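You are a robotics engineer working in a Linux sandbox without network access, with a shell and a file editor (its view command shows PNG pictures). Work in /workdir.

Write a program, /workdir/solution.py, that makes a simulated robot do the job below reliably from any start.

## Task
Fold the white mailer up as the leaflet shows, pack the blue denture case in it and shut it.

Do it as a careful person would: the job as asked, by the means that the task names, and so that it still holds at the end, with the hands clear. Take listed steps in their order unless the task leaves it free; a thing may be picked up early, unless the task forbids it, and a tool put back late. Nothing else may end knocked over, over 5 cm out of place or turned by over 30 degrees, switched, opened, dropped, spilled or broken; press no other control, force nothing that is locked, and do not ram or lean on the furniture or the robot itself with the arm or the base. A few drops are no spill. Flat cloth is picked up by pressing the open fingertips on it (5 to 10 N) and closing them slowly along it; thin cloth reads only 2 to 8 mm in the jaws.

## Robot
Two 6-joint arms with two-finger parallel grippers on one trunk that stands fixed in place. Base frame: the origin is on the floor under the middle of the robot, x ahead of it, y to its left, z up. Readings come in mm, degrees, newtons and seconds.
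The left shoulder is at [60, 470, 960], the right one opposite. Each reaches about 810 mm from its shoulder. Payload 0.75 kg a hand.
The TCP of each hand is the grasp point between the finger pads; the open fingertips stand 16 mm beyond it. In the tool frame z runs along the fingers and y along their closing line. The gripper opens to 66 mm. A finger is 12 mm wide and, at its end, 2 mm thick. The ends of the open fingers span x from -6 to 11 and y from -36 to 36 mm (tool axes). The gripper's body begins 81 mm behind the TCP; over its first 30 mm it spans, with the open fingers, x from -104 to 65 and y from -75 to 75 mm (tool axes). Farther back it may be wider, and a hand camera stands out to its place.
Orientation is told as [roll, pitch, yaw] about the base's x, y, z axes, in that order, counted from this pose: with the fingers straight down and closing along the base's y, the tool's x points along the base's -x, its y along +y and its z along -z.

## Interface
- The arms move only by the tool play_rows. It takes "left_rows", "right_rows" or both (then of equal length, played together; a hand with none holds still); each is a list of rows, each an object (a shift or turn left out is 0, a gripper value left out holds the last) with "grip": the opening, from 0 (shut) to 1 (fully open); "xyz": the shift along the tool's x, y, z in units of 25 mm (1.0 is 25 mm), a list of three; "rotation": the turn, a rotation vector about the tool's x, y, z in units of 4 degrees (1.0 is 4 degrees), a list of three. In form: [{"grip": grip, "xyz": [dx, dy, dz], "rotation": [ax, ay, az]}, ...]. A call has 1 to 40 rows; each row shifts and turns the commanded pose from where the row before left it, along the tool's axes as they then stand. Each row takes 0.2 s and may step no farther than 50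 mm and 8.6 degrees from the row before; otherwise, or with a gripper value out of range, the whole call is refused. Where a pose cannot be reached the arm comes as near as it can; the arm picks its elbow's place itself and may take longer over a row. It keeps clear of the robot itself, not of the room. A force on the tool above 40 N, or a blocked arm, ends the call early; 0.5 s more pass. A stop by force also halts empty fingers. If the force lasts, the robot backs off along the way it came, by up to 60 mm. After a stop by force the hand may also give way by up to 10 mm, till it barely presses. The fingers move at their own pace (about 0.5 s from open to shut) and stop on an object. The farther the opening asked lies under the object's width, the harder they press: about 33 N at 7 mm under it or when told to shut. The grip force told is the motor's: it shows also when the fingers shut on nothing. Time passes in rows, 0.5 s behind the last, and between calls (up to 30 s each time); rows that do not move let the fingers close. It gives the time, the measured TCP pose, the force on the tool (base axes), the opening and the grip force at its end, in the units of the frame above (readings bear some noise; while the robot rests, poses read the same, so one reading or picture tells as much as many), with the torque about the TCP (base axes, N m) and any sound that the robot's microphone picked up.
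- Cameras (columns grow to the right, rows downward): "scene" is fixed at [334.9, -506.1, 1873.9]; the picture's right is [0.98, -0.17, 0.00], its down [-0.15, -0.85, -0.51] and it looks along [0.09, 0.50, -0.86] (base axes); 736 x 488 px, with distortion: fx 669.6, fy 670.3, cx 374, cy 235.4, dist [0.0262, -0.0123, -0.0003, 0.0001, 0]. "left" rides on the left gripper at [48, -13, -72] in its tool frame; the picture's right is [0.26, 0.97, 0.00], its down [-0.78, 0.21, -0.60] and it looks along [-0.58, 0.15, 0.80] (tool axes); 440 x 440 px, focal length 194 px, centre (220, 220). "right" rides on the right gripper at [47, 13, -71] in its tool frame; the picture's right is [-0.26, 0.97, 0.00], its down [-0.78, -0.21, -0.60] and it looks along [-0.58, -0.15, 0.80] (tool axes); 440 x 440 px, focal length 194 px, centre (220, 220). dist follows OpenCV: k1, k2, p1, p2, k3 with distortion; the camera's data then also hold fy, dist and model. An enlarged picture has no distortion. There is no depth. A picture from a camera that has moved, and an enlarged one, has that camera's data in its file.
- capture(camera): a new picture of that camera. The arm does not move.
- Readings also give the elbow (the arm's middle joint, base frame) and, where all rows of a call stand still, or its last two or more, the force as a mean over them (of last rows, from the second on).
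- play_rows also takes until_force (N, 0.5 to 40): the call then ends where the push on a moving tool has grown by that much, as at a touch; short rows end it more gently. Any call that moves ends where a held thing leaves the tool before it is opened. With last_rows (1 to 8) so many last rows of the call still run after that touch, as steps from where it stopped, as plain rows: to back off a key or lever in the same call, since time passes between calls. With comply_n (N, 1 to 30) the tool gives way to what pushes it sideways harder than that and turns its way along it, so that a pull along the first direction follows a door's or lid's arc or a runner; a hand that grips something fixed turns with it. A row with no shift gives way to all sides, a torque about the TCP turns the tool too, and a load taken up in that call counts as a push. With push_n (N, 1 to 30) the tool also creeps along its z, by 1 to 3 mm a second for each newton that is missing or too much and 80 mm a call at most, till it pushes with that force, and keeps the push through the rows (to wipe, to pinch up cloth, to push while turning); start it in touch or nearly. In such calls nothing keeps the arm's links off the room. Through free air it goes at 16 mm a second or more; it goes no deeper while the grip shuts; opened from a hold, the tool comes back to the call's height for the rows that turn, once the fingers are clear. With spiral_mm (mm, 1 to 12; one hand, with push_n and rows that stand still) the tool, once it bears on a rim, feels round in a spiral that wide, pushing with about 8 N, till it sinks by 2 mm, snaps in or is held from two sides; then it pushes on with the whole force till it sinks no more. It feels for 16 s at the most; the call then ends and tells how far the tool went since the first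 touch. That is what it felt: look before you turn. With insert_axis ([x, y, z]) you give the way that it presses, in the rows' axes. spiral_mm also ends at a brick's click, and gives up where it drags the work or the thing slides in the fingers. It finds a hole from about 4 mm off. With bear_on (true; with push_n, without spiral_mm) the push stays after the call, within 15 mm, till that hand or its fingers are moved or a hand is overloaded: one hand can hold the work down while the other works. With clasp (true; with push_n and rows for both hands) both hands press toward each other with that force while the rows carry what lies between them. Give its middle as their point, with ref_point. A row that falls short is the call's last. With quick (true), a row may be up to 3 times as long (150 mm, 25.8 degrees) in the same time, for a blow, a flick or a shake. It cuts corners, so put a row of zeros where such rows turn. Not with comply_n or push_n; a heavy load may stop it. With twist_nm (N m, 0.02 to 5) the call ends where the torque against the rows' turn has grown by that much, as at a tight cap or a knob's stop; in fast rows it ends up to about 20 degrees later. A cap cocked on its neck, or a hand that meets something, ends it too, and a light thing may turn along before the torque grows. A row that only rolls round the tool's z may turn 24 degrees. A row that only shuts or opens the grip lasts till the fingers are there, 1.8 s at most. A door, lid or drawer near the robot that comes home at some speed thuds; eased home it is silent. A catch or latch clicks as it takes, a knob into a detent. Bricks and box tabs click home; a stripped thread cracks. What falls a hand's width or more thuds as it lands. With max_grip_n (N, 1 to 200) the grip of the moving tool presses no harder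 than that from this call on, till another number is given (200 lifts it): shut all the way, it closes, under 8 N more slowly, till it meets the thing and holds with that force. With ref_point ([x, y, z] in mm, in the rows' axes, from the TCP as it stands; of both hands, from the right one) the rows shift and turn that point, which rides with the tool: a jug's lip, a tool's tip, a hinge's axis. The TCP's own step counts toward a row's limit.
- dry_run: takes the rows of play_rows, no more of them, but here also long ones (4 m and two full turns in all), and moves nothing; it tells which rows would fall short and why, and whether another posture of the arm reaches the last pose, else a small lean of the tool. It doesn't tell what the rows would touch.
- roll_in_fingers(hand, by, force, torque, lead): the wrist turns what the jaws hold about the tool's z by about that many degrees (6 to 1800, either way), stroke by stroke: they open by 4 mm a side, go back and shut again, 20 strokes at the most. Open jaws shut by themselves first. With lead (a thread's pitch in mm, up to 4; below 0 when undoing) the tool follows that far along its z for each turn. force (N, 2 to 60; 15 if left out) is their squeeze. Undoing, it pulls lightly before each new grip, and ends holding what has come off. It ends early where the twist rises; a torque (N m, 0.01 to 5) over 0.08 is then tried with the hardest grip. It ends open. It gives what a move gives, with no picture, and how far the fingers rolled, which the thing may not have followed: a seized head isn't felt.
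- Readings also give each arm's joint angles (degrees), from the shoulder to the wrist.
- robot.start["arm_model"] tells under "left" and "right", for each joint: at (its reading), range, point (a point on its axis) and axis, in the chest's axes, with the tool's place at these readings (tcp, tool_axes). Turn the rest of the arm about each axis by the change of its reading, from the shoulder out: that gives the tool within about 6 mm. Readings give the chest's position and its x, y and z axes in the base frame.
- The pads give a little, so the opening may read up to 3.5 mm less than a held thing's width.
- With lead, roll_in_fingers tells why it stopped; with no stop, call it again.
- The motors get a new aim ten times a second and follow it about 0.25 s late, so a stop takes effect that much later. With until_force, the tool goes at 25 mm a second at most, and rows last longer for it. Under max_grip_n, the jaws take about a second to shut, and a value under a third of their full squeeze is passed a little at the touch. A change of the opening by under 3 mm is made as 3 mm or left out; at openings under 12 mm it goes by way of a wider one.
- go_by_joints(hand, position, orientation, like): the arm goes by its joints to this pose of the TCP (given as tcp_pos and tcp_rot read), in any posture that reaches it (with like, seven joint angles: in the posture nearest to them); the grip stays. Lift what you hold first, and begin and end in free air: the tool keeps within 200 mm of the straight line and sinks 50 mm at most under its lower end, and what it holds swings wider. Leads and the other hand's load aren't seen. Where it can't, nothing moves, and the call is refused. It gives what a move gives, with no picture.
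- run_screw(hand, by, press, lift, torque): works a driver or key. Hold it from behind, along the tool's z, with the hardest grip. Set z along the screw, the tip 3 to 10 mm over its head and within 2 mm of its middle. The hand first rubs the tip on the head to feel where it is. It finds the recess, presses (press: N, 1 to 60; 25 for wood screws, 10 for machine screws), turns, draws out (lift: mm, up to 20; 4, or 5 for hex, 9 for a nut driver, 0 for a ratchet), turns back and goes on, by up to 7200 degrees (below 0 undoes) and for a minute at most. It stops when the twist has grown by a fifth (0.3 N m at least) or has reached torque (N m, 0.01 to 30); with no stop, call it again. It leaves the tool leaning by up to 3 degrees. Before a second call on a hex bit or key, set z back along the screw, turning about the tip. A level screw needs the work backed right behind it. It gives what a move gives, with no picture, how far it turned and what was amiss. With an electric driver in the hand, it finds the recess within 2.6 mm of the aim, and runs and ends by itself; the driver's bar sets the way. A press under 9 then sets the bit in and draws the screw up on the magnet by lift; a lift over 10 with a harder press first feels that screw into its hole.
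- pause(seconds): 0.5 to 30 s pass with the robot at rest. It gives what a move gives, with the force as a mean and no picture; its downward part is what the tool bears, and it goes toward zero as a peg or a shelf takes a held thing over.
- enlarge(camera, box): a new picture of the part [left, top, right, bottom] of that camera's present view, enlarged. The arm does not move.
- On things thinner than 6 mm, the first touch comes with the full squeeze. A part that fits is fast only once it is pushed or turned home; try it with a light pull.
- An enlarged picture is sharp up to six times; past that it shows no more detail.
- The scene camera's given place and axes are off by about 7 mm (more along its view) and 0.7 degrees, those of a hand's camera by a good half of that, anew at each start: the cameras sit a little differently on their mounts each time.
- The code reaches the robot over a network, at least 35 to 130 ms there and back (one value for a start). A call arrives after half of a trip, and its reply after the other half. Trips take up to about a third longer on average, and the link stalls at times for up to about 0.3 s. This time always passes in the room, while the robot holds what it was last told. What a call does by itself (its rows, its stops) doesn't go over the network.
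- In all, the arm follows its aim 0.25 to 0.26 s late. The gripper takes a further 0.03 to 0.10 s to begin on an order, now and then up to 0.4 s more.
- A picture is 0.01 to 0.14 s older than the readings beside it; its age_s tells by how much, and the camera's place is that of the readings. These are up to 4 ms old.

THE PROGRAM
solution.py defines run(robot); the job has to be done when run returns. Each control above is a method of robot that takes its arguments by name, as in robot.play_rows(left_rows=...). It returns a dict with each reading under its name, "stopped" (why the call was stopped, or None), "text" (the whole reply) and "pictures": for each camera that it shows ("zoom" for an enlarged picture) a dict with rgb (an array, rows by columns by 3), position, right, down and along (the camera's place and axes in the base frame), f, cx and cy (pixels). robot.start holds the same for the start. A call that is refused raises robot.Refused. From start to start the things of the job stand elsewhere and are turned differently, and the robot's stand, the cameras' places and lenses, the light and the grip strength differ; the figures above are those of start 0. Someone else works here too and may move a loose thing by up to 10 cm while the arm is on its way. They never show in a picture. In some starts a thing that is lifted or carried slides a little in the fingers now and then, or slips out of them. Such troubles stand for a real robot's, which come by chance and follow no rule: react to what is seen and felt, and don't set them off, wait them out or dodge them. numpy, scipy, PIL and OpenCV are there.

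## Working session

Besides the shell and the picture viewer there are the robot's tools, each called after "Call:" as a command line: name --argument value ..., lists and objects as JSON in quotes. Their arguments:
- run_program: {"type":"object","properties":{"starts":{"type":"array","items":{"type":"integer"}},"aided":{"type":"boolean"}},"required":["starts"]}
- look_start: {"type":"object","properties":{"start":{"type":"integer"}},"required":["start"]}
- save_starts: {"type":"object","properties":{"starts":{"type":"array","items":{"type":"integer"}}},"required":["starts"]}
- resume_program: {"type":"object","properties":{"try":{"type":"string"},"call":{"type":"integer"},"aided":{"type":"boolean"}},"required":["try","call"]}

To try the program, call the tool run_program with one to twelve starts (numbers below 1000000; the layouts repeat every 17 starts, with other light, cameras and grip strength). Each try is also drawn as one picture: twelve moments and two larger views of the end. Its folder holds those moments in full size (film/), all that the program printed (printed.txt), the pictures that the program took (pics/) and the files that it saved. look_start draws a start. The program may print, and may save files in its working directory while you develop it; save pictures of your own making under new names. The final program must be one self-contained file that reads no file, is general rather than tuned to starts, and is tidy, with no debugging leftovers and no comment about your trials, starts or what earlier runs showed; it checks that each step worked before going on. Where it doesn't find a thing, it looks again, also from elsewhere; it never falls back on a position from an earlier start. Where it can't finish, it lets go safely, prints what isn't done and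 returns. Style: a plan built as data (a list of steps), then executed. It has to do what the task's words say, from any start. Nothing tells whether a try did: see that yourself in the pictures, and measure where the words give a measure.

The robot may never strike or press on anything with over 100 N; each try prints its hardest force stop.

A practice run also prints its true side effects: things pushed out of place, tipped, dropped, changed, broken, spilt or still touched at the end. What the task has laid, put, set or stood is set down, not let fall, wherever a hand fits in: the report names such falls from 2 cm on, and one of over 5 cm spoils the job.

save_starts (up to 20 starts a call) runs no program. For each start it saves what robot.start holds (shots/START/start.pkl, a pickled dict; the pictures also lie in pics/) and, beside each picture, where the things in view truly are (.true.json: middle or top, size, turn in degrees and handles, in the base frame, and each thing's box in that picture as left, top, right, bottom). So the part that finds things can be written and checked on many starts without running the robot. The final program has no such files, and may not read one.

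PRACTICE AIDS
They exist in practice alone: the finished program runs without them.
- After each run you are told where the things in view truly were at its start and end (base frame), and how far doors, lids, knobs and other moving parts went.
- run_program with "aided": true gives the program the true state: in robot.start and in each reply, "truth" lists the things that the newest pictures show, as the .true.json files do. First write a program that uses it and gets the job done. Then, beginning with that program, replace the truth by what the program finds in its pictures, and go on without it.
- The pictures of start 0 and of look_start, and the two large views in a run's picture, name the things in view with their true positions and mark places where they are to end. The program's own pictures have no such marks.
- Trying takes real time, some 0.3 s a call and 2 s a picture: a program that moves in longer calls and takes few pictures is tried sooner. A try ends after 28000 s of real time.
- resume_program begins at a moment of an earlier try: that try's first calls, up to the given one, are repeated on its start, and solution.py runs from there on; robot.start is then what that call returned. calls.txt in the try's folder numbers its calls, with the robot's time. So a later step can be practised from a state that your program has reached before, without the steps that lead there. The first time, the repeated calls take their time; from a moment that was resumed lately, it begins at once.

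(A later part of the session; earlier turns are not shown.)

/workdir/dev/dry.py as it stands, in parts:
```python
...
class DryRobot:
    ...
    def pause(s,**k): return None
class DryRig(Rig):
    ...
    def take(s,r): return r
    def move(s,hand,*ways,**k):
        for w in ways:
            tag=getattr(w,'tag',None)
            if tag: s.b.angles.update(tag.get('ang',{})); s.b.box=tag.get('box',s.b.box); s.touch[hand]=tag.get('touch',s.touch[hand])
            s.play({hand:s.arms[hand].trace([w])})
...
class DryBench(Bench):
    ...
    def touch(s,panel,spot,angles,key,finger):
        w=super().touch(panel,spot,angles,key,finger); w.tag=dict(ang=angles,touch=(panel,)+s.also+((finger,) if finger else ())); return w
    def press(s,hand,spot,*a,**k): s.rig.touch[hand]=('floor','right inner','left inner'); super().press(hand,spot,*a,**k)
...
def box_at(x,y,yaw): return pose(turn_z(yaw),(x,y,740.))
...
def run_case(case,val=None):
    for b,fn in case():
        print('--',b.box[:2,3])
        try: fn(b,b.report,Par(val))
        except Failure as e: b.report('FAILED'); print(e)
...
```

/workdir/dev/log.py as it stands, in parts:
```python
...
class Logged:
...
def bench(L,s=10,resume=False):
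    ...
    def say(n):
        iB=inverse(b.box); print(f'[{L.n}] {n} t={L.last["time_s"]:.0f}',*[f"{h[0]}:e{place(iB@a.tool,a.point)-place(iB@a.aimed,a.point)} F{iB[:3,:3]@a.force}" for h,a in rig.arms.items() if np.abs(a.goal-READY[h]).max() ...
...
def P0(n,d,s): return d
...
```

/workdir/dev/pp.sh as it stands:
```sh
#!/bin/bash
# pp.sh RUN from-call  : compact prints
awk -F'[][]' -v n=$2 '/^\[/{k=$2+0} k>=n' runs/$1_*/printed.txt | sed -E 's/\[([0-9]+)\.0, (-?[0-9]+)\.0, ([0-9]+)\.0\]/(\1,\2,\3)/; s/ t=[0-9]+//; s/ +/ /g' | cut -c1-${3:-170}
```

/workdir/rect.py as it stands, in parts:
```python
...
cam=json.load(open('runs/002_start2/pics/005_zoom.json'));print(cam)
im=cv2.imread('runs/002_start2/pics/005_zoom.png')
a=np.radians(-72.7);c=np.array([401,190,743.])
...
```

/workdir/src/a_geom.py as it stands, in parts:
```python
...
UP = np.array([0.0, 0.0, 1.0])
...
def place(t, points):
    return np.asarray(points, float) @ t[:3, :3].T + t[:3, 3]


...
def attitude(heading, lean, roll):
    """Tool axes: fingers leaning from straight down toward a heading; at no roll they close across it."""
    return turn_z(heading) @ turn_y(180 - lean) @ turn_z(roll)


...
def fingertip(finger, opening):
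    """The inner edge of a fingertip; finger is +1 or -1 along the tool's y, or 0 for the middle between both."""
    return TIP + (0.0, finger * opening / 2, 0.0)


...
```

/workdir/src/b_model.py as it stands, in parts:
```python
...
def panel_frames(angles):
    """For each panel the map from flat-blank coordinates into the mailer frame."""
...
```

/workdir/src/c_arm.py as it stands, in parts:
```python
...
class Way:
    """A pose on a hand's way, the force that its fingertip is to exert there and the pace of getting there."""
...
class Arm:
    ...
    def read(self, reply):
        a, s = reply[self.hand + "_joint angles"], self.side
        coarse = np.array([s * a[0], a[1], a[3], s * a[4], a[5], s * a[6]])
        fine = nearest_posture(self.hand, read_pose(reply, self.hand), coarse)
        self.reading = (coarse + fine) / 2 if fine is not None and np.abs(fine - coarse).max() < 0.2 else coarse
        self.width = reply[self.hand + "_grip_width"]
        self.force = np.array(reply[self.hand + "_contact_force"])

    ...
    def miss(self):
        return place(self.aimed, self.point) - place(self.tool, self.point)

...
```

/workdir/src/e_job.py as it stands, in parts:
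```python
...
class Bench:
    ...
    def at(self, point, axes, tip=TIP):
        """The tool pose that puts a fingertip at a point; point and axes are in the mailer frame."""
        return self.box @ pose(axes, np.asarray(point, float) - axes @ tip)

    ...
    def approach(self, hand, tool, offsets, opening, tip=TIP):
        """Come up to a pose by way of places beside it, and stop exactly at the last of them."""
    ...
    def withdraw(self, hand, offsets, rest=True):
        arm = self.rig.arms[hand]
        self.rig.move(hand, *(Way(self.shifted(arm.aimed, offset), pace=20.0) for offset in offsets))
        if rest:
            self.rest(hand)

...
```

View /workdir/pics/maps.png

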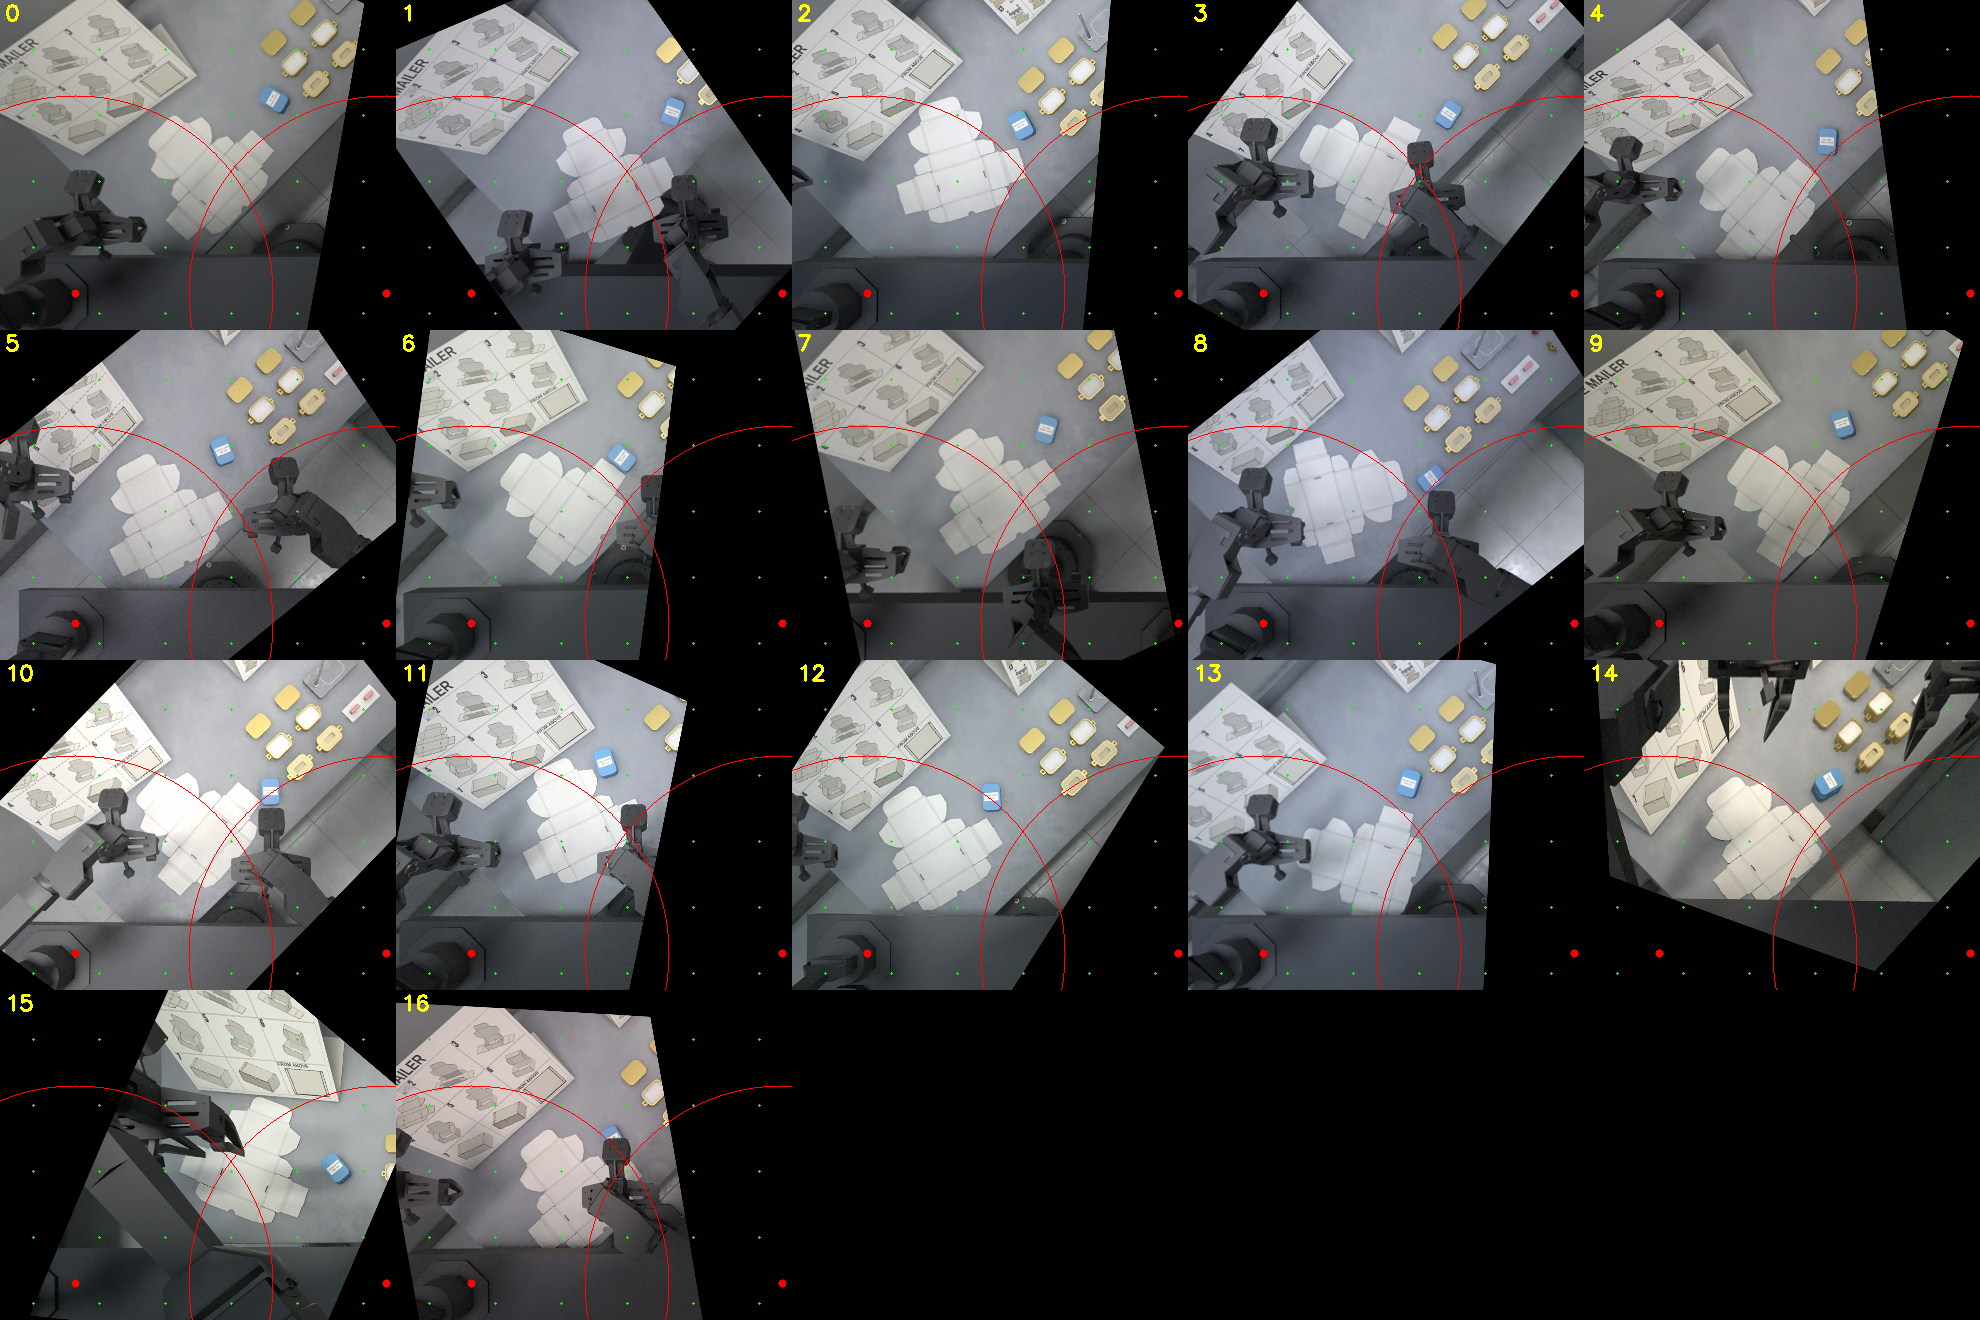

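```bash
cd /workdir; for e in e1 e2 e3 e4; do echo "== $e"; cat dev/$e.py | cut -c1-260; done; for r in 007_start7 008_start7 009_start7 010_start7 011_start7 012_start7; do echo "== $r"; cut -c1-170 runs/$r/printed.txt | tail -14; done
```

```text
== e1
def run(robot):
    b=Bot(robot)
    r=b.go('left',[(np.array([330,150,950.]),rpy2R([0,0,0]))]); b.rep('left'); print(r['text']); print(list(r.keys()), list(r['pictures'].keys()))
    for i in range(3):
        b.go('left',[b.cmd['left']]); b.rep('left','still')
    for i in range(4):
        p,R=b.cmd['left']; b.go('left',[(p+[0,0,-2],R)]); b.rep('left','down2')
    for i in range(4):
        p,R=b.cmd['left']; b.go('left',[(p+[0,0,2],R)]); b.rep('left','up2')
    for i in range(4):
        p,R=b.cmd['left']; b.go('left',[(p+[2,0,0],R)]); b.rep('left','x2')
    for i in range(4):
        p,R=b.cmd['left']; b.go('left',[(p+[-2,0,0],R)]); b.rep('left','x-2')
    cam=robot.start['pictures']['scene']
    def shot(P,w=110):
        d=P-cam['position']; x=cam['cx']+cam['f']*(d@cam['right'])/(d@cam['along']); y=cam['cy']+cam['f']*(d@cam['down'])/(d@cam['along'])
        robot.enlarge(camera='scene',box=[int(x-w),int(y-w*.66),int(x+w),int(y+w*.66)])
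    P=np.array([450,50,1000.])
    a=unit(P-cam['position']); z=unit(np.cross(a,[0,0,1.]))
    R=frame(z,np.cross(a,z))
    if R[2,0]<0: R=frame(z,-np.cross(a,z))
    b.go('left',[(P,R)]); b.rep('left','flat'); shot(P-70*z); shot(P-30*z,62)
    robot.capture(camera='left')
    b.go('left',[(P,R)],grip=0,hold=4); b.rep('left','flat'); shot(P-30*z,62)
    robot.capture(camera='left')
    R=R@Rot.from_euler('z',90,degrees=True).as_matrix()
    b.go('left',[(P,R)]); b.rep('left','flat'); shot(P-70*z); shot(P-30*z,62)
== e2
def run(robot):
    b=Bot(robot); B=Box(robot.start)
    Rr=frame(B.D(*tilt(100,35)),B.D(-1,0,0))
    b.go('right',[tip(B.P(40,-20,130),Rr),tip(B.P(30,0,45),Rr)],grip=0)
    b.go('right',[tip(B.P(30,0,15),Rr)],step=5,hold=2)
    b.go('right',[],hold=10,push_n=22,bear_on=True,insert_axis=list(Rr.T@[0,0,-1.])); b.rep('right','',B)
    T=np.array([0,-33,16.])
    for i,(tl,pre,top) in enumerate([(30,9,70),(15,9,70),(30,13,70),(15,13,70)]):
        B=Box(b.last)
        Rl=frame(B.D(*tilt(0,tl)),B.D(1,0,1))
        if i==0: jgo(b,'left',tip(B.P(-195,25,100),Rl,T),q=[-37,1,136,-51,14,156])
        b.go('left',[tip(B.P(-195,25,40),Rl,T),tip(B.P(-193,25,12),Rl,T)],grip=1)
        b.go('left',[tip(B.P(-193,25,-15),Rl,T)],step=2,until_force=3); b.rep('left',f'TRIAL {tl} {pre}',B,T)
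        p,R=b.cmd['left']; t=B.R.T@(p+R@T-B.c)
        b.go('left',[(p+B.D(pre+4,0,0),R)],step=2); b.rep('left','in',B,T)
        if i==0: robot.capture(camera='left')
        rr=-134-(t[0]+pre+4)
        for a0,a1 in((0,35),(35,top)):
            way=[tip(B.P(-134-(rr+a*0.05)*np.cos(np.radians(a)),25,t[2]+(rr+a*0.05)*np.sin(np.radians(a))),R,T) for a in np.arange(a0+7,a1+1,7)]
            b.go('left',way); b.rep('left',a1,B,T)
        robot.capture(camera='left')
        b.go('left',[(b.cmd['left'][0]+[0,0,30],R),tip(B.P(-215,25,80),R,T)]); b.rep('left','off',B,T)
        if truth(b.last).get('left inner wall',{'now':0})['now']>3: break
    for t in (2,10):
        print(tr(robot.pause(seconds=t)))
== e3
def run(robot):
    b=Bot(robot); B=Box(robot.start); T=np.array([0,-33,16.])
    p,R=b.pose('left')
    C=B.P(-134,0,1.5)
    for k in range(22):
        p,Rm=b.pose('left'); t=p+Rm@T; d=B.R.T@(t-C); a=np.arctan2(d[2],-d[0]); rad=B.D(-np.cos(a),0,np.sin(a)); tan=B.D(np.sin(a),0,np.cos(a))
        F=np.array(b.last['left_contact_force']); fr=F@rad
        step=tan*4+rad*(np.clip((fr-5)*0.3,-1.5,1.5)-0.15)
        b.go('left',[(b.cmd['left'][0]+step,R)],hold=2); b.rep('left',f'{np.degrees(a):.0f} {fr:.1f}',B,T)
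        if k in(8,16): robot.capture(camera='left')
    robot.capture(camera='left')
    b.go('left',[(b.cmd['left'][0]+[0,0,40],R)]);b.rep('left','',B,T)
    for t in (2,10,30):
        print(tr(robot.pause(seconds=t)))
    robot.capture(camera='left')
== e4
def run(robot):
    b=Bot(robot); B=Box(robot.start); rng=np.random.default_rng(1)
    def both(ql,qr):
        rl,el=b.rows('left',[chain('left',ql)[:2]],step=8,rstep=2); rr,er=b.rows('right',[chain('right',qr)[:2]],step=8,rstep=2)
        n=max(len(rl),len(rr))+3
        z=[{'xyz':[0,0,0]}]
        r=robot.play_rows(left_rows=rl+z*(n-len(rl)),right_rows=rr+z*(n-len(rr))); b.last=r; b.cmd={'left':el,'right':er}
        b.log.append(({k:v for k,v in r.items() if k!='pictures'},dict(b.cmd),(ql,qr)))
        if 'out of reach' in r['text'] or r['stopped']: print(r['text'][-300:])
    Q=[([-45,5,110,0,60,-30],[35,35,80,0,40,0]),([-45,25,85,30,50,40],[20,10,120,-30,40,60]),([-35,-10,140,-20,30,10],[10,50,45,20,70,-40])]
    for ql,qr in Q:
        ql=np.array(ql,float);qr=np.array(qr,float)
        jgo(b,'right',chain('right',qr)[:2],qr); jgo(b,'left',chain('left',ql)[:2],ql)
        dl=np.zeros(6);dr=np.zeros(6)
        for k in range(10):
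            if k<6:
                dl=np.where(np.abs(dl)>3,0,dl+2.5*rng.choice([-1,1],6)) ; dr=np.where(np.abs(dr)>3,0,dr+2.5*rng.choice([-1,1],6))
            else:
                dl=dl+0.5*rng.choice([-1,1],6); dr=dr+0.5*rng.choice([-1,1],6)
            both(ql+dl,qr+dr)
            if k in(0,3): robot.capture(camera='left')
    pickle.dump(b.log,open('log.pkl','wb'))
    for h,o,az,tl,P in(('left','right',0,20,(-90,20,90)),('left','right',20,40,(-60,60,70)),('left','right',-20,10,(-20,0,60)),('right','left',100,35,(0,0,90)),('right','left',90,50,(20,40,70)),('right','left',110,25,(40,-40,60))):
        if (h,az) ==('right',100): jgo(b,'left',(np.array([300,500,1000.]),rpy2R([0,0,0])))
        R=frame(B.D(*tilt(az,tl)),B.D(0,1,0) if h=='left' else B.D(-1,0,0))
        jgo(b,h,tip(B.P(*P),R)); robot.capture(camera=h)
        b.go(h,[],hold=5,grip=0); robot.capture(camera=h); b.go(h,[],hold=5,grip=1)
== 007_start7
0 l 14.0 p [-210.    23.6    1.7] err [-5.7  6.1 16.8] F [-9.0, 8.4, 14.1]  [422.0, 50.0, 741.0] y-56.0 t0 
1 l 15.1 p [-209.9   23.5    1.7] err [-7.7  9.2 17. ] F [-13.4, 13.1, 21.5]  [422.0, 50.0, 741.0] y-56.0 t0 
2 l 16.1 p [-204.8   25.3    1.8] err [-5.6  9.4 17.4] F [-10.6, 12.5, 18.8]  [422.0, 50.0, 741.0] y-56.0 t0 
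3 l 17.1 p [-199.4   26.4    2. ] err [-4.1  8.9 18. ] F [-7.8, 7.4, 11.4]  [422.0, 50.0, 741.0] y-56.0 t0 
4 l 18.1 p [-196.9   26.8    1.8] err [-4.5 10.3 18. ] F [-10.9, 12.2, 18.1]  [422.0, 50.0, 741.0] y-56.0 t0 
5 l 19.2 p [-192.4   27.6    2.2] err [-3.6 10.3 18.7] F [-10.0, 10.8, 16.5]  [422.0, 50.0, 741.0] y-56.0 t0 
0 l 20.6 p [-190.5   27.6    1.8] err [-3.   9.6 15.3] F [-5.4, 7.7, 9.2]  [422.0, 50.0, 741.0] y-56.0 t0 
1 l 21.6 p [-187.1   25.3    3.1] err [-3.7  6.2 13.6] F [-1.6, 2.1, -0.4]  [423.0, 50.0, 741.0] y-56.0 t0 
2 l 22.7 p [-187.6   24.1    2.4] err [-5.2  6.6  9.8] F [-0.4, 0.8, -3.7]  [423.0, 49.0, 742.0] y-56.0 t0 
3 l 23.7 p [-185.7   24.2    5.5] err [-4.7  5.9  9.9] F [-1.2, -0.1, -3.2]  [423.0, 49.0, 742.0] y-56.0 t0 
4 l 24.7 p [-185.2   24.6    9.1] err [-4.6  6.6 10.5] F [-0.9, 0.7, -3.6]  [423.0, 49.0, 742.0] y-56.0 t0 
5 l 25.7 p [-184.5   24.    10.6] err [-5.2  6.4  9. ] F [-1.3, 1.0, -3.3]  [423.0, 49.0, 742.0] y-56.0 t0 
6 l 26.7 p [-182.8   24.5   14.8] err [-4.4  6.1 10.2] F [-0.5, 1.1, -3.0]  [423.0, 49.0, 742.0] y-56.0 t0 
7 l 27.8 p [-182.1   24.8   17.1] err [-4.4  6.6  9.5] F [0.0, 1.7, -2.1]  [423.0, 49.0, 742.0] y-56.0 t0 
== 008_start7
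touch l 12.6 p [-202.7   23.3    1.6] err [0. 0. 0.] F [0.6, -0.2, 1.6] STOP [420.0, 48.0, 741.0] y-56.0 t0 
0 l 14.8 p [-202.6   23.3    1.7] err [0. 0. 0.] F [-4.0, 4.0, 5.1]  [420.0, 48.0, 741.0] y-56.0 t0 
1 l 16.8 p [-198.3   23.9    3.3] err [0. 0. 0.] F [-1.0, 0.8, -0.2]  [420.0, 48.0, 741.0] y-56.0 t0 
2 l 18.8 p [-191.1   24.     4.2] err [0. 0. 0.] F [-1.3, 1.9, 1.9]  [420.0, 48.0, 741.0] y-56.0 t0 
3 l 20.9 p [-184.5   25.4    1.8] err [0. 0. 0.] F [-1.8, 1.8, 2.8]  [422.0, 45.0, 742.0] y-55.0 t0 
4 l 22.9 p [-178.6   25.4    1.5] err [0. 0. 0.] F [-2.2, 1.2, 5.3]  [426.0, 40.0, 742.0] y-55.0 t0 
0 l 24.0 p [-178.4   25.     1.5] err [-1.3  1.2 -3.1] F [-1.2, 0.7, 1.4]  [426.0, 40.0, 742.0] y-55.0 t0 
1 l 25.1 p [-178.4   24.5    1.7] err [-2.6  2.3 -6. ] F [-1.2, 1.0, -0.6]  [426.0, 40.0, 742.0] y-55.0 t0 
2 l 26.2 p [-178.9   23.8    1.8] err [-4.4  3.8 -9.1] F [0.6, 0.2, -2.2]  [426.0, 40.0, 742.0] y-55.0 t0 
3 l 27.2 p [-176.2   23.5    4.8] err [-4.3  3.1 -9.1] F [0.2, 1.2, -1.6]  [426.0, 40.0, 742.0] y-55.0 t0 
4 l 28.3 p [-174.2   24.1    7.6] err [-3.8  3.4 -9.3] F [-0.2, 0.3, -2.0]  [426.0, 40.0, 742.0] y-55.0 t0 
5 l 29.3 p [-172.2   23.8    9.8] err [ -4.    3.1 -10.1] F [0.0, -0.1, -2.0]  [426.0, 40.0, 742.0] y-55.0 t0 
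6 l 30.3 p [-171.    23.9   13.5] err [-4.3  4.  -9.4] F [0.0, -0.3, -2.3]  [426.0, 40.0, 742.0] y-55.0 t0 
7 l 31.3 p [-168.4   24.3   16. ] err [-3.6  3.7 -9.9] F [0.6, 0.0, -2.2]  [426.0, 40.0, 742.0] y-55.0 t0 
== 009_start7
0 l 17.4 p [-203.2   23.3    1.3] err [0. 0. 0.] F [-2.0, 2.0, 2.8]  [425.0, 56.0, 741.0] y-55.0 t0 
1 l 19.5 p [-195.5   24.5    3.5] err [0. 0. 0.] F [-1.4, 2.5, 0.3]  [425.0, 56.0, 741.0] y-55.0 t0 
2 l 21.6 p [-193.8   25.1    1.6] err [0. 0. 0.] F [-2.3, 4.2, 4.1]  [425.0, 56.0, 741.0] y-55.0 t0 
3 l 23.8 p [-190.6   25.4    1.6] err [0. 0. 0.] F [-4.8, 5.6, 5.6]  [426.0, 56.0, 741.0] y-56.0 t0 
4 l 25.8 p [-188.5   27.3    1.7] err [0. 0. 0.] F [-5.6, 8.8, 7.0]  [427.0, 55.0, 741.0] y-56.0 t0 
 r 25.8 p [28.9 10.7 11.6] err [ 2.4  0.7 -0.3] F [-2.9, -4.7, 13.5]  [427.0, 55.0, 741.0] y-56.0 t0 
0 l 26.9 p [-187.9   27.6    2. ] err [-0.5  1.2 -2.8] F [-5.3, 7.6, 1.8]  [428.0, 54.0, 741.0] y-56.0 t0 
1 l 27.9 p [-187.9   27.8    2.1] err [-1.3  2.7 -5.9] F [-4.5, 6.3, -0.4]  [428.0, 54.0, 741.0] y-56.0 t0 
2 l 29.1 p [-187.2   28.     2.3] err [-1.7  3.9 -8.8] F [-2.4, 6.9, -1.6]  [429.0, 54.0, 741.0] y-56.0 t0 
3 l 30.1 p [-187.1   28.2    3. ] err [ -2.4   5.3 -11.3] F [-1.9, 7.4, -3.1]  [429.0, 54.0, 741.0] y-56.0 t0 low=1
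4 l 31.1 p [-185.    28.3    6.5] err [ -2.3   5.4 -10.7] F [-2.9, 6.8, -1.8]  [430.0, 52.0, 741.0] y-56.0 t0 liw=1 low=2 lwt=1
5 l 32.1 p [-182.3   29.3    8.9] err [ -1.1   5.3 -11.3] F [-2.1, 6.7, -1.5]  [432.0, 51.0, 741.0] y-56.0 t0 liw=2 low=2 lwt=2
6 l 33.1 p [-180.1   29.4   12.6] err [ -0.8   5.4 -10.5] F [-2.8, 6.6, -1.2]  [434.0, 49.0, 741.0] y-56.0 t0 liw=4 low=2 lwt=4
7 l 34.2 p [-179.    29.4   14.4] err [ -1.3   6.1 -11.8] F [-2.8, 7.4, -0.4]  [434.0, 49.0, 741.0] y-56.0 t0 liw=5 low=2 lwt=5
== 010_start7
 l 37.7 p [-149.8   13.9   47.2] err [  0.  -11.5   2.7] F [0.4, 0.1, -2.5]  [434.0, 49.0, 741.0] y-56.0 t0 
 l 39.7 p [-132.    13.1   63.6] err [ -1.8 -10.1   4. ] F [0.7, 0.3, -3.5]  [435.0, 49.0, 741.0] y-56.0 t0 
 l 41.5 p [-109.2   13.9   79. ] err [ -0.1 -11.5  14.8] F [-3.0, 2.4, 0.9]  [435.0, 49.0, 741.0] y-56.0 t0 
 l 43.2 p [-90.1  14.   78.6] err [ -0.5 -10.9  14.4] F [-2.9, 3.1, -0.2]  [435.0, 49.0, 741.0] y-56.0 t0 
 l 44.8 p [-74.   13.4  73.3] err [ -0.3 -12.   14.1] F [-3.1, 2.5, 1.5]  [435.0, 49.0, 741.0] y-56.0 t0 
 l 46.5 p [-88.3   8.8  70.9] err [ -3.5 -15.5   6.4] F [3.0, -2.8, -2.1]  [435.0, 49.0, 741.0] y-56.0 t0 
 l 48.3 p [-108.1    9.2   71.7] err [ -3.  -15.3   7.3] F [3.4, -3.0, -1.5]  [435.0, 49.0, 741.0] y-56.0 t0 
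 l 50.1 p [-126.1   10.3   66.1] err [ -1.1 -16.3   6.7] F [2.1, -3.1, -1.7]  [435.0, 49.0, 741.0] y-56.0 t0 
 l 51.9 p [-145.6    9.6   56.3] err [ -1.4 -17.1   7. ] F [2.9, -3.0, -2.6]  [435.0, 49.0, 741.0] y-56.0 t0 
 l 54.2 p [-173.8   11.2   55.8] err [  0.9 -17.6   6.5] F [3.2, -2.4, -1.6]  [435.0, 49.0, 741.0] y-56.0 t0 
 l 56.4 p [-205.1   13.7   66.7] err [  2.2 -15.    7.5] F [2.7, -2.7, -0.6]  [435.0, 49.0, 741.0] y-56.0 t0 
[435.0, 49.0, 741.0] y-56.0 t0 
[435.0, 49.0, 741.0] y-56.0 t0 
[435.0, 49.0, 741.0] y-56.0 t0 
== 011_start7
98 0.7 l 50.4 p [-124.8   10.1   39.5] err [  1.2 -13.   17. ] F [-1.8, 2.5, 1.7]  [434.0, 49.0, 741.0] y-56.0 t0 
104 0.9 l 51.6 p [-121.3    8.8   37.1] err [  0.3 -13.6  16.9] F [-1.9, 1.9, 2.7]  [434.0, 49.0, 741.0] y-56.0 t0 
110 1.7 l 52.9 p [-118.8    9.8   33.8] err [  0.6 -12.4  16.1] F [-2.9, 2.4, 2.5]  [434.0, 49.0, 741.0] y-56.0 t0 
115 0.7 l 54.1 p [-115.6   10.4   31.1] err [  1.2 -12.2  16.4] F [-0.3, 2.1, 2.5]  [434.0, 49.0, 741.0] y-56.0 t0 
122 1.1 l 55.3 p [-112.     9.9   28.1] err [  1.4 -13.1  16.6] F [-1.8, 2.3, 1.9]  [434.0, 49.0, 741.0] y-56.0 t0 
130 -0.4 l 56.7 p [-109.6    9.7   24.9] err [  1.4 -13.5  17.2] F [-1.2, 1.9, 2.5]  [434.0, 49.0, 741.0] y-56.0 t0 
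136 0.1 l 57.9 p [-107.3    9.5   20.4] err [  1.6 -14.2  16.7] F [-1.1, 2.0, 2.7]  [434.0, 49.0, 741.0] y-56.0 t0 
145 -0.3 l 59.1 p [-106.6    9.5   16.6] err [  1.4 -14.   17.1] F [-1.1, 1.0, 1.4]  [434.0, 49.0, 741.0] y-56.0 t0 
151 -0.6 l 60.4 p [-106.     9.5   12.3] err [  1.4 -14.1  17.1] F [-1.3, 2.0, 2.3]  [434.0, 49.0, 741.0] y-56.0 t0 
159 -1.4 l 61.6 p [-105.3    9.7    8. ] err [  2.1 -14.7  17.2] F [-2.5, 2.4, 2.9]  [434.0, 49.0, 741.0] y-56.0 t0 
 l 62.7 p [-108.2    9.    39.7] err [  0.2 -13.    8.6] F [1.1, -1.0, -1.7]  [434.0, 49.0, 741.0] y-56.0 t0 
[434.0, 49.0, 741.0] y-56.0 t0 
[434.0, 49.0, 741.0] y-56.0 t0 
[435.0, 50.0, 741.0] y-56.0 t0 
== 012_start7
70 l 30.5 p [-159.4   26.9   69.5] err [-2.5  7.3 36.8] F [-1.6, 1.7, -0.5]  [430.0, 64.0, 741.0] y-55.0 t0 
off l 32.0 p [-213.9   25.5  118.5] err [ 1.8 -1.3 37.3] F [2.1, -2.3, -1.7]  [431.0, 64.0, 741.0] y-55.0 t0 
TRIAL 30 13 l 37.0 p [-195.6   24.3   30.2] err [-1.6  1.2 44.7] F [-0.5, -0.3, 2.0]  [431.0, 64.0, 741.0] y-55.0 t0 
in l 39.4 p [-184.8   26.    26.2] err [-3.5  7.  40.5] F [-2.7, 1.6, 0.5]  [431.0, 64.0, 741.0] y-55.0 t0 
35 l 41.0 p [-181.    25.4   43.2] err [-4.9  8.3 31.9] F [0.6, -0.1, -2.4]  [431.0, 64.0, 741.0] y-55.0 t0 
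70 l 42.6 p [-161.6   25.7   61.8] err [-5.2  9.2 33. ] F [0.2, 0.9, -2.2]  [431.0, 65.0, 741.0] y-55.0 t0 
off l 44.2 p [-217.3   24.1  120.3] err [-1.3  0.5 39.4] F [2.0, -3.1, -1.8]  [431.0, 65.0, 741.0] y-55.0 t0 
TRIAL 15 13 l 49.0 p [-197.5   26.2   30. ] err [-1.   4.  44.2] F [1.1, -0.6, 0.9]  [431.0, 65.0, 741.0] y-55.0 t0 
in l 51.5 p [-185.6   26.5   25.3] err [-3.7  8.1 39.3] F [-1.6, 2.6, 0.1]  [431.0, 65.0, 741.0] y-55.0 t0 
35 l 53.1 p [-182.1   25.9   42.9] err [-5.3  9.7 31.2] F [-0.2, -0.4, -2.1]  [431.0, 65.0, 741.0] y-55.0 t0 
70 l 54.7 p [-161.4   26.8   62.9] err [-4.5  9.9 33.7] F [-1.6, 0.1, -2.0]  [431.0, 65.0, 741.0] y-55.0 t0 
off l 56.3 p [-217.3   25.2  119.9] err [-0.5  1.3 38.7] F [2.8, -2.3, -1.1]  [431.0, 65.0, 741.0] y-55.0 t0 
[431.0, 65.0, 741.0] y-55.0 t0 
[431.0, 65.0, 741.0] y-55.0 t0 
```

```bash
cd /workdir
cat dev/d1.py dev/d2.py dev/d3.py dev/e12.py; cat mk.sh
cat >> dev/seq.py <<'E'
def pry(b,say,P,lean=25,force=7,top=55,op=30,f=-1):
    ax=attitude(90,lean,-90*f); tip=fingertip(f,op); h=2*np.sin(np.radians(lean)); x=P('px',40,5); R=b.box[:3,:3]
    if hasattr(b.rig,'touch'): b.rig.touch['right']=('front',)
    T=b.at((x,-109,h),ax,tip); b.approach('right',T,[(20,-30,80),(0,0,5)],op,tip)
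    b.rig.move('right',Way(T,pace=3),Way(T,-3*UP),Way(T,-3*UP)); say('on bench')
    T=b.at((x,-105.2,h),ax,tip); b.rig.move('right',Way(T,R@(0,4,-3),2),Way(T,R@(0,force,-1)),Way(T,R@(0,force,-1))); say('at edge')
    off=-b.rig.arms['right'].miss(); ways=[]
    for a in [0,2,4,8,12]+list(range(18,top+1,6)):
        F=panel_frames({'front':a})['front']; T=b.at(place(F,(x,-105.2,h)),ax,tip); T[:3,3]+=off
        w=Way(T,R@F[:3,:3]@(0,force,min(2,a/6))); w.tag=dict(ang=dict(front=a)); ways.append(w)
    for k in range(0,len(ways),3): b.rig.move('right',*ways[k:k+3]); say('pry')
    if top>20: b.rig.take(b.rig.robot.pause(seconds=3)); say('held')
    b.withdraw('right',[(0,-2,2),(0,-20,10)],rest=False); say('off')
E
cat > dev/d4.py <<'E'
exec(open('/workdir/dev/dry.py').read()); exec(open('/workdir/dev/seq.py').read())
for f in(-1,1):
  for lean in(20,35):
    def fn(b,say,P):
        b.press('left',(-26,14),(-40,34,0),0,20); b.rig.rec=[]; pry(b,lambda n:None,P,lean,f=f); say(f'{f} {lean}')
    run_case(lambda:[(DryBench(box_at(429,57,-40)),fn),(DryBench(box_at(370,20,-45)),fn)])
E
export OMP_NUM_THREADS=1 OPENBLAS_NUM_THREADS=1; python3 dev/d4.py
```

```text
exec(open('dev/dry.py').read()); exec(open('dev/seq.py').read())
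E={f'{s} {e} ear':90 for s in('left','right') for e in('front','back')}
def case():
    yield DryBench(WORK,front=80,back=84,lid=5,**E),lambda b,say,P:side_wall(b,say,P,-1)
    yield DryBench(WORK,front=88,back=88,lid=5,**E,**{'left outer':90,'left top':90,'left inner':90}),lambda b,say,P:side_wall(b,say,P,1)
run_case(case)
exec(open('dev/dry.py').read()); exec(open('dev/seq.py').read())
E={f'{s} {e}':90 for s in('left','right') for e in('front ear','back ear','outer','top','inner')}
def case():
    yield DryBench(WORK,front=89,back=89,lid=7,**E),wings
def case2():
    yield DryBench(WORK,front=89,back=89,lid=9,**E),lambda b,say,P:pack(b,say,P,box_at(570,-127,92))
run_case(case2)
if len(sys.argv)>1: optimise(case,gens=14,pop=16)
else: run_case(case)
exec(open('dev/dry.py').read()); exec(open('dev/seq.py').read())
E={f'{s} {e}':90 for s in('left','right') for e in('front ear','back ear','outer','top','inner','wing')}
def case(): yield DryBench(WORK,front=89,back=89,lid=-8,tuck=64,**E),lambda b,say,P:(hold_side(b,say,P,1),shut(b,say,P,-1))
run_case(case)
def main(L):
    b,look,say=bench(L,resume=True); look()
    def say2(n):
        say(n)
        if n in('ear over',): shot(L,b.box[:3,3],130); say('   ')
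    to_work(b,say,P0); b.ungrip('right'); look(); say('at work')
    for s in(-1,1):
        h=side_name(-s); hold_wall(b,h,P0); bear(b,h,10); look(); say('grip')
        back_ear(b,say2,P0,s); look(); front_ear(b,say2,P0,s); b.ungrip(h); look(); say('ears done')
#!/bin/bash
cat src/[a-y]*.py dev/log.py dev/seq.py dev/$1.py > solution.py
python3 -m py_compile solution.py && rm -rf __pycache__
-- [429.  57.]
-1 20          r !tipz=0(@18/51) arms=38 sing=29 | q [51.  3. 82. -0. 76. 91.]
-- [370.  20.]
-1 20          r !tipz=-0(@24/53) arms=36 sing=21 | q [52.  3. 82. -2. 76. 97.]
-- [429.  57.]
-1 35          r !tipz=-0(@21/51) arms=53 !sing=4(@19/51) | q [51. -7. 98. -1. 55. 92.]
-- [370.  20.]
FAILED         r arms=71 !sing=8(@21/22) | q [ 56.  14. 126. -51.   8. 150.]
the right arm cannot follow its way
-- [429.  57.]
1 20           r !tipz=-0(@26/54) arms=33 sing=29 | q [ 55.   8.  75.  -2.  77. -85.]
-- [370.  20.]
1 20           r !tipz=0(@24/53) plate=19 arms=31 sing=21 | q [ 56.   8.  75.  -4.  77. -79.]
-- [429.  57.]
1 35           r !tipz=-0(@27/54) arms=48 !sing=4(@24/54) | q [ 56.  -3.  93.  -4.  55. -83.]
-- [370.  20.]
1 35           r !tipz=-0(@21/53) !plate=1(@23/53) arms=39 !sing=8(@17/53) | q [ 57.  -2.  92.  -8.  56. -75.]
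```

```bash
cd /workdir; cat > dev/e18.py <<'E'
SHOW=('fw','bw')
def main(L):
    b,look,say=bench(L,resume=True); look(); say('start')
    b.press('left',(-26,14),(-40,34,0),0,22); say('hold')
    for lean,force,top in((12,4,12),(22,4,12),(22,7,12),(12,7,12),(18,7,60)):
        print('TRIAL',lean,force); look(False); pry(b,say,P0,lean,force,top)
    b.rig.take(L.pause(seconds=3)); say('end')
    print(' '*1500)
E
./mk.sh e18
```

```text
(no output)
```

Call:
run_program --starts '[10]' --aided true

```text
start 10: the program ran to its end; ended at 76 s after 63 calls; force stops 0; side effects: lab box is still touched; picture: runs/048_start10/film.png
truly, at the start (base frame, mm): white mailer middle [429.0, 57.0, 741.0], turned -40.0 degrees; blue denture case middle [570.0, -127.0, 754.0], turned 92.0 degrees; white mailer inside top [431.0, 60.0, 743.0], turned -40.0 degrees; white mailer left back ear middle [404.0, 178.0, 741.0], turned to 0.0 degrees (shut 90.0, open 0.0); white mailer left wall top middle [325.0, 144.0, 741.0], turned to 0.0 degrees (shut 90.0, open 0.0); white mailer left outer wall middle [348.0, 125.0, 741.0], turned to -0.0 degrees (shut 90.0, open 0.0); white mailer left inner wall middle [303.0, 163.0, 741.0], turned to 0.0 degrees (shut 90.0, open 0.0); white mailer left lid wing middle [463.0, 231.0, 741.0], turned to 0.0 degrees (shut 90.0, open 0.0); white mailer back wall middle [479.0, 117.0, 741.0], turned to -0.0 degrees (shut 90.0, open 0.0); white mailer left front ear middle [305.0, 61.0, 741.0], turned to -0.0 degrees (shut 90.0, open 0.0); white mailer lid middle [528.0, 175.0, 741.0], turned to -0.0 degrees (shut 90.0, open 0.0); white mailer front wall middle [379.0, -2.0, 741.0], turned to 0.0 degrees (shut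 90.0, open 0.0); white mailer tuck flap middle [575.0, 231.0, 741.0], turned to -0.0 degrees (shut 90.0, open 0.0); white mailer right front ear middle [454.0, -64.0, 741.0], turned to -0.0 degrees (shut 90.0, open 0.0); white mailer right back ear middle [552.0, 53.0, 741.0], turned to 0.0 degrees (shut 90.0, open 0.0); white mailer right lid wing middle [594.0, 120.0, 741.0], turned to 0.0 degrees (shut 90.0, open 0.0)
truly, at the end (base frame, mm): white mailer middle [436.0, 64.0, 741.0], turned -34.0 degrees; blue denture case middle [570.0, -127.0, 754.0], turned 92.0 degrees; white mailer inside top [438.0, 68.0, 743.0], turned -34.0 degrees; white mailer back wall middle [480.0, 129.0, 742.0], turned to 0.0 degrees (shut 90.0, open 0.0); white mailer left outer wall middle [349.0, 124.0, 742.0], turned to 0.1 degrees (shut 90.0, open 0.0); white mailer front wall middle [392.0, 0.0, 741.0], turned to 0.0 degrees (shut 90.0, open 0.0); white mailer left back ear middle [399.0, 183.0, 742.0], turned to 0.1 degrees (shut 90.0, open 0.0); white mailer right front ear middle [473.0, -54.0, 742.0], turned to 0.0 degrees (shut 90.0, open 0.0); white mailer left wall top middle [325.0, 141.0, 742.0], turned to -0.0 degrees (shut 90.0, open 0.0); white mailer left front ear middle [312.0, 56.0, 742.0], turned to 0.0 degrees (shut 90.0, open 0.0); white mailer left inner wall middle [301.0, 157.0, 742.0], turned to -0.0 degrees (shut 90.0, open 0.0); white mailer right outer wall middle [522.0, 5.0, 742.0], turned to 0.0 degrees (shut 90.0, open 0.0); white mailer lid middle [523.0, 192.0, 742.0], turned to -0.0 degrees (shut 90.0, open 0.0); white mailer right back ear middle [559.0, 73.0, 742.0], turned to 0.0 degrees (shut 90.0, open 0.0); white mailer left lid wing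 middle [453.0, 241.0, 742.0], turned to 0.0 degrees (shut 90.0, open 0.0); white mailer right wall top middle [547.0, -12.0, 742.0], turned to -0.0 degrees (shut 90.0, open 0.0)
truly, parts that move: white mailer left back ear turns from 90 (shut) to 0 (open) degrees: 0 at the start, 0 to 0.1 on the way, 0.1 at the end; white mailer left wall top turns from 90 (shut) to 0 (open) degrees: 0 at the start, 0 to 0 on the way, -0 at the end; white mailer left outer wall turns from 90 (shut) to 0 (open) degrees: -0 at the start, -0 to 0.1 on the way, 0.1 at the end; white mailer left inner wall turns from 90 (shut) to 0 (open) degrees: 0 at the start, 0 to 0 on the way, -0 at the end; white mailer left lid wing turns from 90 (shut) to 0 (open) degrees: 0 at the start, 0 to 0 on the way, 0 at the end; white mailer back wall turns from 90 (shut) to 0 (open) degrees: -0 at the start, -0 to -0 on the way, 0 at the end; white mailer left front ear turns from 90 (shut) to 0 (open) degrees: -0 at the start, -0 to -0 on the way, 0 at the end; white mailer lid turns from 90 (shut) to 0 (open) degrees: -0 at the start, -0 to -0 on the way, -0 at the end
0, 741.0] y-36.0 t0 
[56] pry t=64 l:e[-3.6  6.3 -0.3] F[-1.7  2.2 25.8] r:e[ 1.1  1.2 -2.5] F[ 1.4 -5.6 -3.1] [435.0, 64.0, 742.0] y-35.0 t0 fw=1
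[57] pry t=65 l:e[-3.5  7.  -0.3] F[-1.7  1.4 25.9] r:e[ 1.2 10.4  6.8] F[ 0.2  0.2 -2.2] [436.0, 65.0, 741.0] y-34.0 t0 
[58] pry t=66 l:e[-3.5  7.  -0.3] F[-1.5  1.9 25.1] r:e[1.5 7.5 1.5] F[ 0.5 -1.  -2.5] [436.0, 65.0, 741.0] y-34.0 t0 
[59] pry t=67 l:e[-3.5  7.  -0.3] F[-1.9  1.  24.1] r:e[ 1.7  4.2 -3.7] F[ 0.6 -6.3  0.7] [436.0, 65.0, 741.0] y-34.0 t0 
[60] pry t=68 l:e[-3.5  7.  -0.3] F[-1.8  1.7 24.9] r:e[ 0.7  1.9 -5.1] F[-1.  -6.4  0.2] [436.0, 65.0, 741.0] y-34.0 t0 
[61] held t=71 l:e[-3.6  6.6 -0.3] F[-1.3  0.6 25.4] r:e[ 0.6  2.5 -4.5] F[-0.4 -4.8  0.6] [436.0, 65.0, 741.0] y-34.0 t0 
[62] off t=72 l:e[-3.6  6.6 -0.3] F[-1.8  1.  25.2] r:e[-0.7 -0.1 -1.4] F[ 0.1  6.2 -0.9] [436.0, 65.0, 741.0] y-34.0 t0 
[63] end t=76 l:e[-3.6  6.5 -0.3] F[-1.1  0.3 25.4] r:e[-0.7 -1.1 -1.3] F[ 0.9  5.6 -1.6] [436.0, 64.0, 741.0] y-34.0 t0
```

```bash
cd /workdir; dev/pp.sh 048 0 | sed 's/l:e\[[^]]*\] F\[[^]]*\]//' | cut -c1-150
```

```text
[3] start (429,57,741) y-40.0 t0 
[9] hold  (429,57,741) y-40.0 t0 
TRIAL 12 4
[14] on bench  r:e[ 0.3 -0.4 0. ] F[ 0.8 -1.9 6.2] (429,57,741) y-40.0 t0 
[15] at edge  r:e[-0.1 2. 0.3] F[ 0.7 -9.7 2. ] (429,57,741) y-40.0 t0 
[16] pry  r:e[ 0.6 0.7 -2.9] F[ 0.5 -7.1 -2. ] (429,57,741) y-40.0 t0 fw=2
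[17] pry  r:e[1. 8.5 7.1] F[ 0.9 -0.9 -2.1] (429,58,741) y-39.0 t0 
[18] off  r:e[0.7 4.5 1.7] F[-0.3 6. -1.6] (429,58,741) y-39.0 t0 
TRIAL 22 4
[24] on bench  r:e[ 0.4 -1.6 -0.2] F[-1. -5.5 7.5] (429,58,741) y-39.0 t0 
[25] at edge  r:e[0.5 1.8 0.3] F[ 1.1 -5.9 1.6] (429,58,741) y-39.0 t0 
[26] pry  r:e[-0.4 -0.5 -2.5] F[-0.3 -4.3 -4. ] (429,58,741) y-39.0 t0 fw=3
[27] pry  r:e[0.9 7.7 6.8] F[ 0.2 -0.5 -2.7] (430,58,741) y-39.0 t0 fw=1
[28] off  r:e[1.5 0.2 0.9] F[-0.2 5. -1.7] (430,58,741) y-39.0 t0 fw=1
TRIAL 22 7
[34] on bench  r:e[ 2.4 -1.3 -0.2] F[ 0.6 -3.1 8.6] (430,58,741) y-39.0 t0 fw=1
[35] at edge  r:e[1.7 1.8 0.7] F[-0.6 -8.2 1.4] (430,58,741) y-39.0 t0 fw=1
[36] pry  r:e[ 1.1 2.1 -0.9] F[-0.6 -6.5 -3.7] (430,59,741) y-39.0 t0 fw=2
[37] pry  r:e[ 0.9 11.6 8.6] F[-0.3 -0.5 -2.9] (430,59,741) y-39.0 t0 fw=1
[38] off  r:e[ 1.7 0.8 -0.3] F[-0.4 5.9 -2.3] (430,59,741) y-39.0 t0 fw=1
TRIAL 12 7
[44] on bench  r:e[ 1.3 1.8 -0.2] F[ 0.6 -3. 8. ] (430,59,741) y-39.0 t0 fw=1
[45] at edge  r:e[1. 3.9 0. ] F[ 0.3 -14.3 3.9] (430,59,741) y-38.0 t0 fw=1
[46] pry  r:e[ 4.7 6. -1.6] F[-0. -4.1 -3.6] (434,63,741) y-36.0 t0 fw=4
[47] pry  r:e[ 5.2 5.8 -4.1] F[ 0.8 -6.1 -5. ] (434,63,741) y-36.0 t0 fw=9
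[48] off  r:e[5.7 4.2 0.5] F[ 1.2 5.7 -2.2] (434,63,741) y-36.0 t0 
TRIAL 18 7
[54] on bench  r:e[ 0.3 0.6 -0.4] F[-0.5 -0.5 3.2] (434,63,741) y-36.0 t0 
[55] at edge  r:e[ 0.2 3.1 -0.2] F[ 1.3 -10.2 2.9] (434,63,741) y-36.0 t0 
[56] pry  r:e[ 1.1 1.2 -2.5] F[ 1.4 -5.6 -3.1] (435,64,742) y-35.0 t0 fw=1
[57] pry  r:e[ 1.2 10.4 6.8] F[ 0.2 0.2 -2.2] (436,65,741) y-34.0 t0 
[58] pry  r:e[1.5 7.5 1.5] F[ 0.5 -1. -2.5] (436,65,741) y-34.0 t0 
[59] pry  r:e[ 1.7 4.2 -3.7] F[ 0.6 -6.3 0.7] (436,65,741) y-34.0 t0 
[60] pry  r:e[ 0.7 1.9 -5.1] F[-1. -6.4 0.2] (436,65,741) y-34.0 t0 
[61] held  r:e[ 0.6 2.5 -4.5] F[-0.4 -4.8 0.6] (436,65,741) y-34.0 t0 
[62] off  r:e[-0.7 -0.1 -1.4] F[ 0.1 6.2 -0.9] (436,65,741) y-34.0 t0 
[63] end  r:e[-0.7 -1.1 -1.3] F[ 0.9 5.6 -1.6] (436,64,741) y-34.0 t0 
 
```

```bash
cd /workdir; python3 - <<'E'
s=open('dev/seq.py').read(); open('dev/seq.py','w').write(s[:s.index('def pry(')])
E
ls runs/0[2-4]*/pics/*zoom.png | awk -F/ '{a[$2]=a[$2]" "$4} END{for(k in a) print k,a[k]}' | sort | sed 's/_zoom.png//g'; cat runs/047_start10/pics/490_zoom.json; cat dev/mont.py
```

```text
020_start10  046
021_start10  046 116 120 124 131 138 142 148 155
024_start10  040 061 068 073 082 103 106
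026_start10  073 078
027_start10  074 114 116
028_start10  161 174 200 213
029_start10  246 249 252 255 258 261 263
032_start10  256 259 262 265 269
033_start10  256 259 262 265 269 272
036_start10  294
037_start10  294
040_start10  391
041_start10  393
042_start10  425
043_start10  427 467
044_start10  463
045_start10  491
046_start10  489
047_start10  490
{"position": [318.2, -82.7, 1757.2], "right": [0.7153, -0.6988, 0.0], "down": [-0.6841, -0.7003, -0.204], "along": [0.1425, 0.1459, -0.979], "f": 2906.5, "cx": 551.7, "cy": 124.2, "age_s": 0.072}import sys,glob
from PIL import Image,ImageDraw
def mont(fs,cols=3,h=440,g=0.7,out='/workdir/pics/t.png'):
    ims=[]
    for f in fs:
        im=Image.open(f).convert('RGB'); im=im.resize((int(im.width*h/im.height),h),Image.LANCZOS).point(lambda v:int(255*(v/255)**g))
        ImageDraw.Draw(im).text((3,3),f.split('/')[-1],fill=(255,255,0)); ims.append(im)
    rows=[ims[i:i+cols] for i in range(0,len(ims),cols)]
    W=Image.new('RGB',(max(sum(i.width for i in r) for r in rows),h*len(rows)))
    for j,r in enumerate(rows):
        x=0
        for im in r: W.paste(im,(x,j*h)); x+=im.width
    W.save(out)
if __name__=='__main__':
    mont(sys.argv[3:],int(sys.argv[1]),int(sys.argv[2]))
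```

```bash
cd /workdir; python3 dev/mont.py 2 488 runs/024_start10/pics/040_zoom.png runs/024_start10/pics/106_zoom.png runs/028_start10/pics/213_zoom.png runs/036_start10/pics/294_zoom.png runs/044_start10/pics/463_zoom.png runs/047_start10/pics/490_zoom.png
```

```text
(no output)
```

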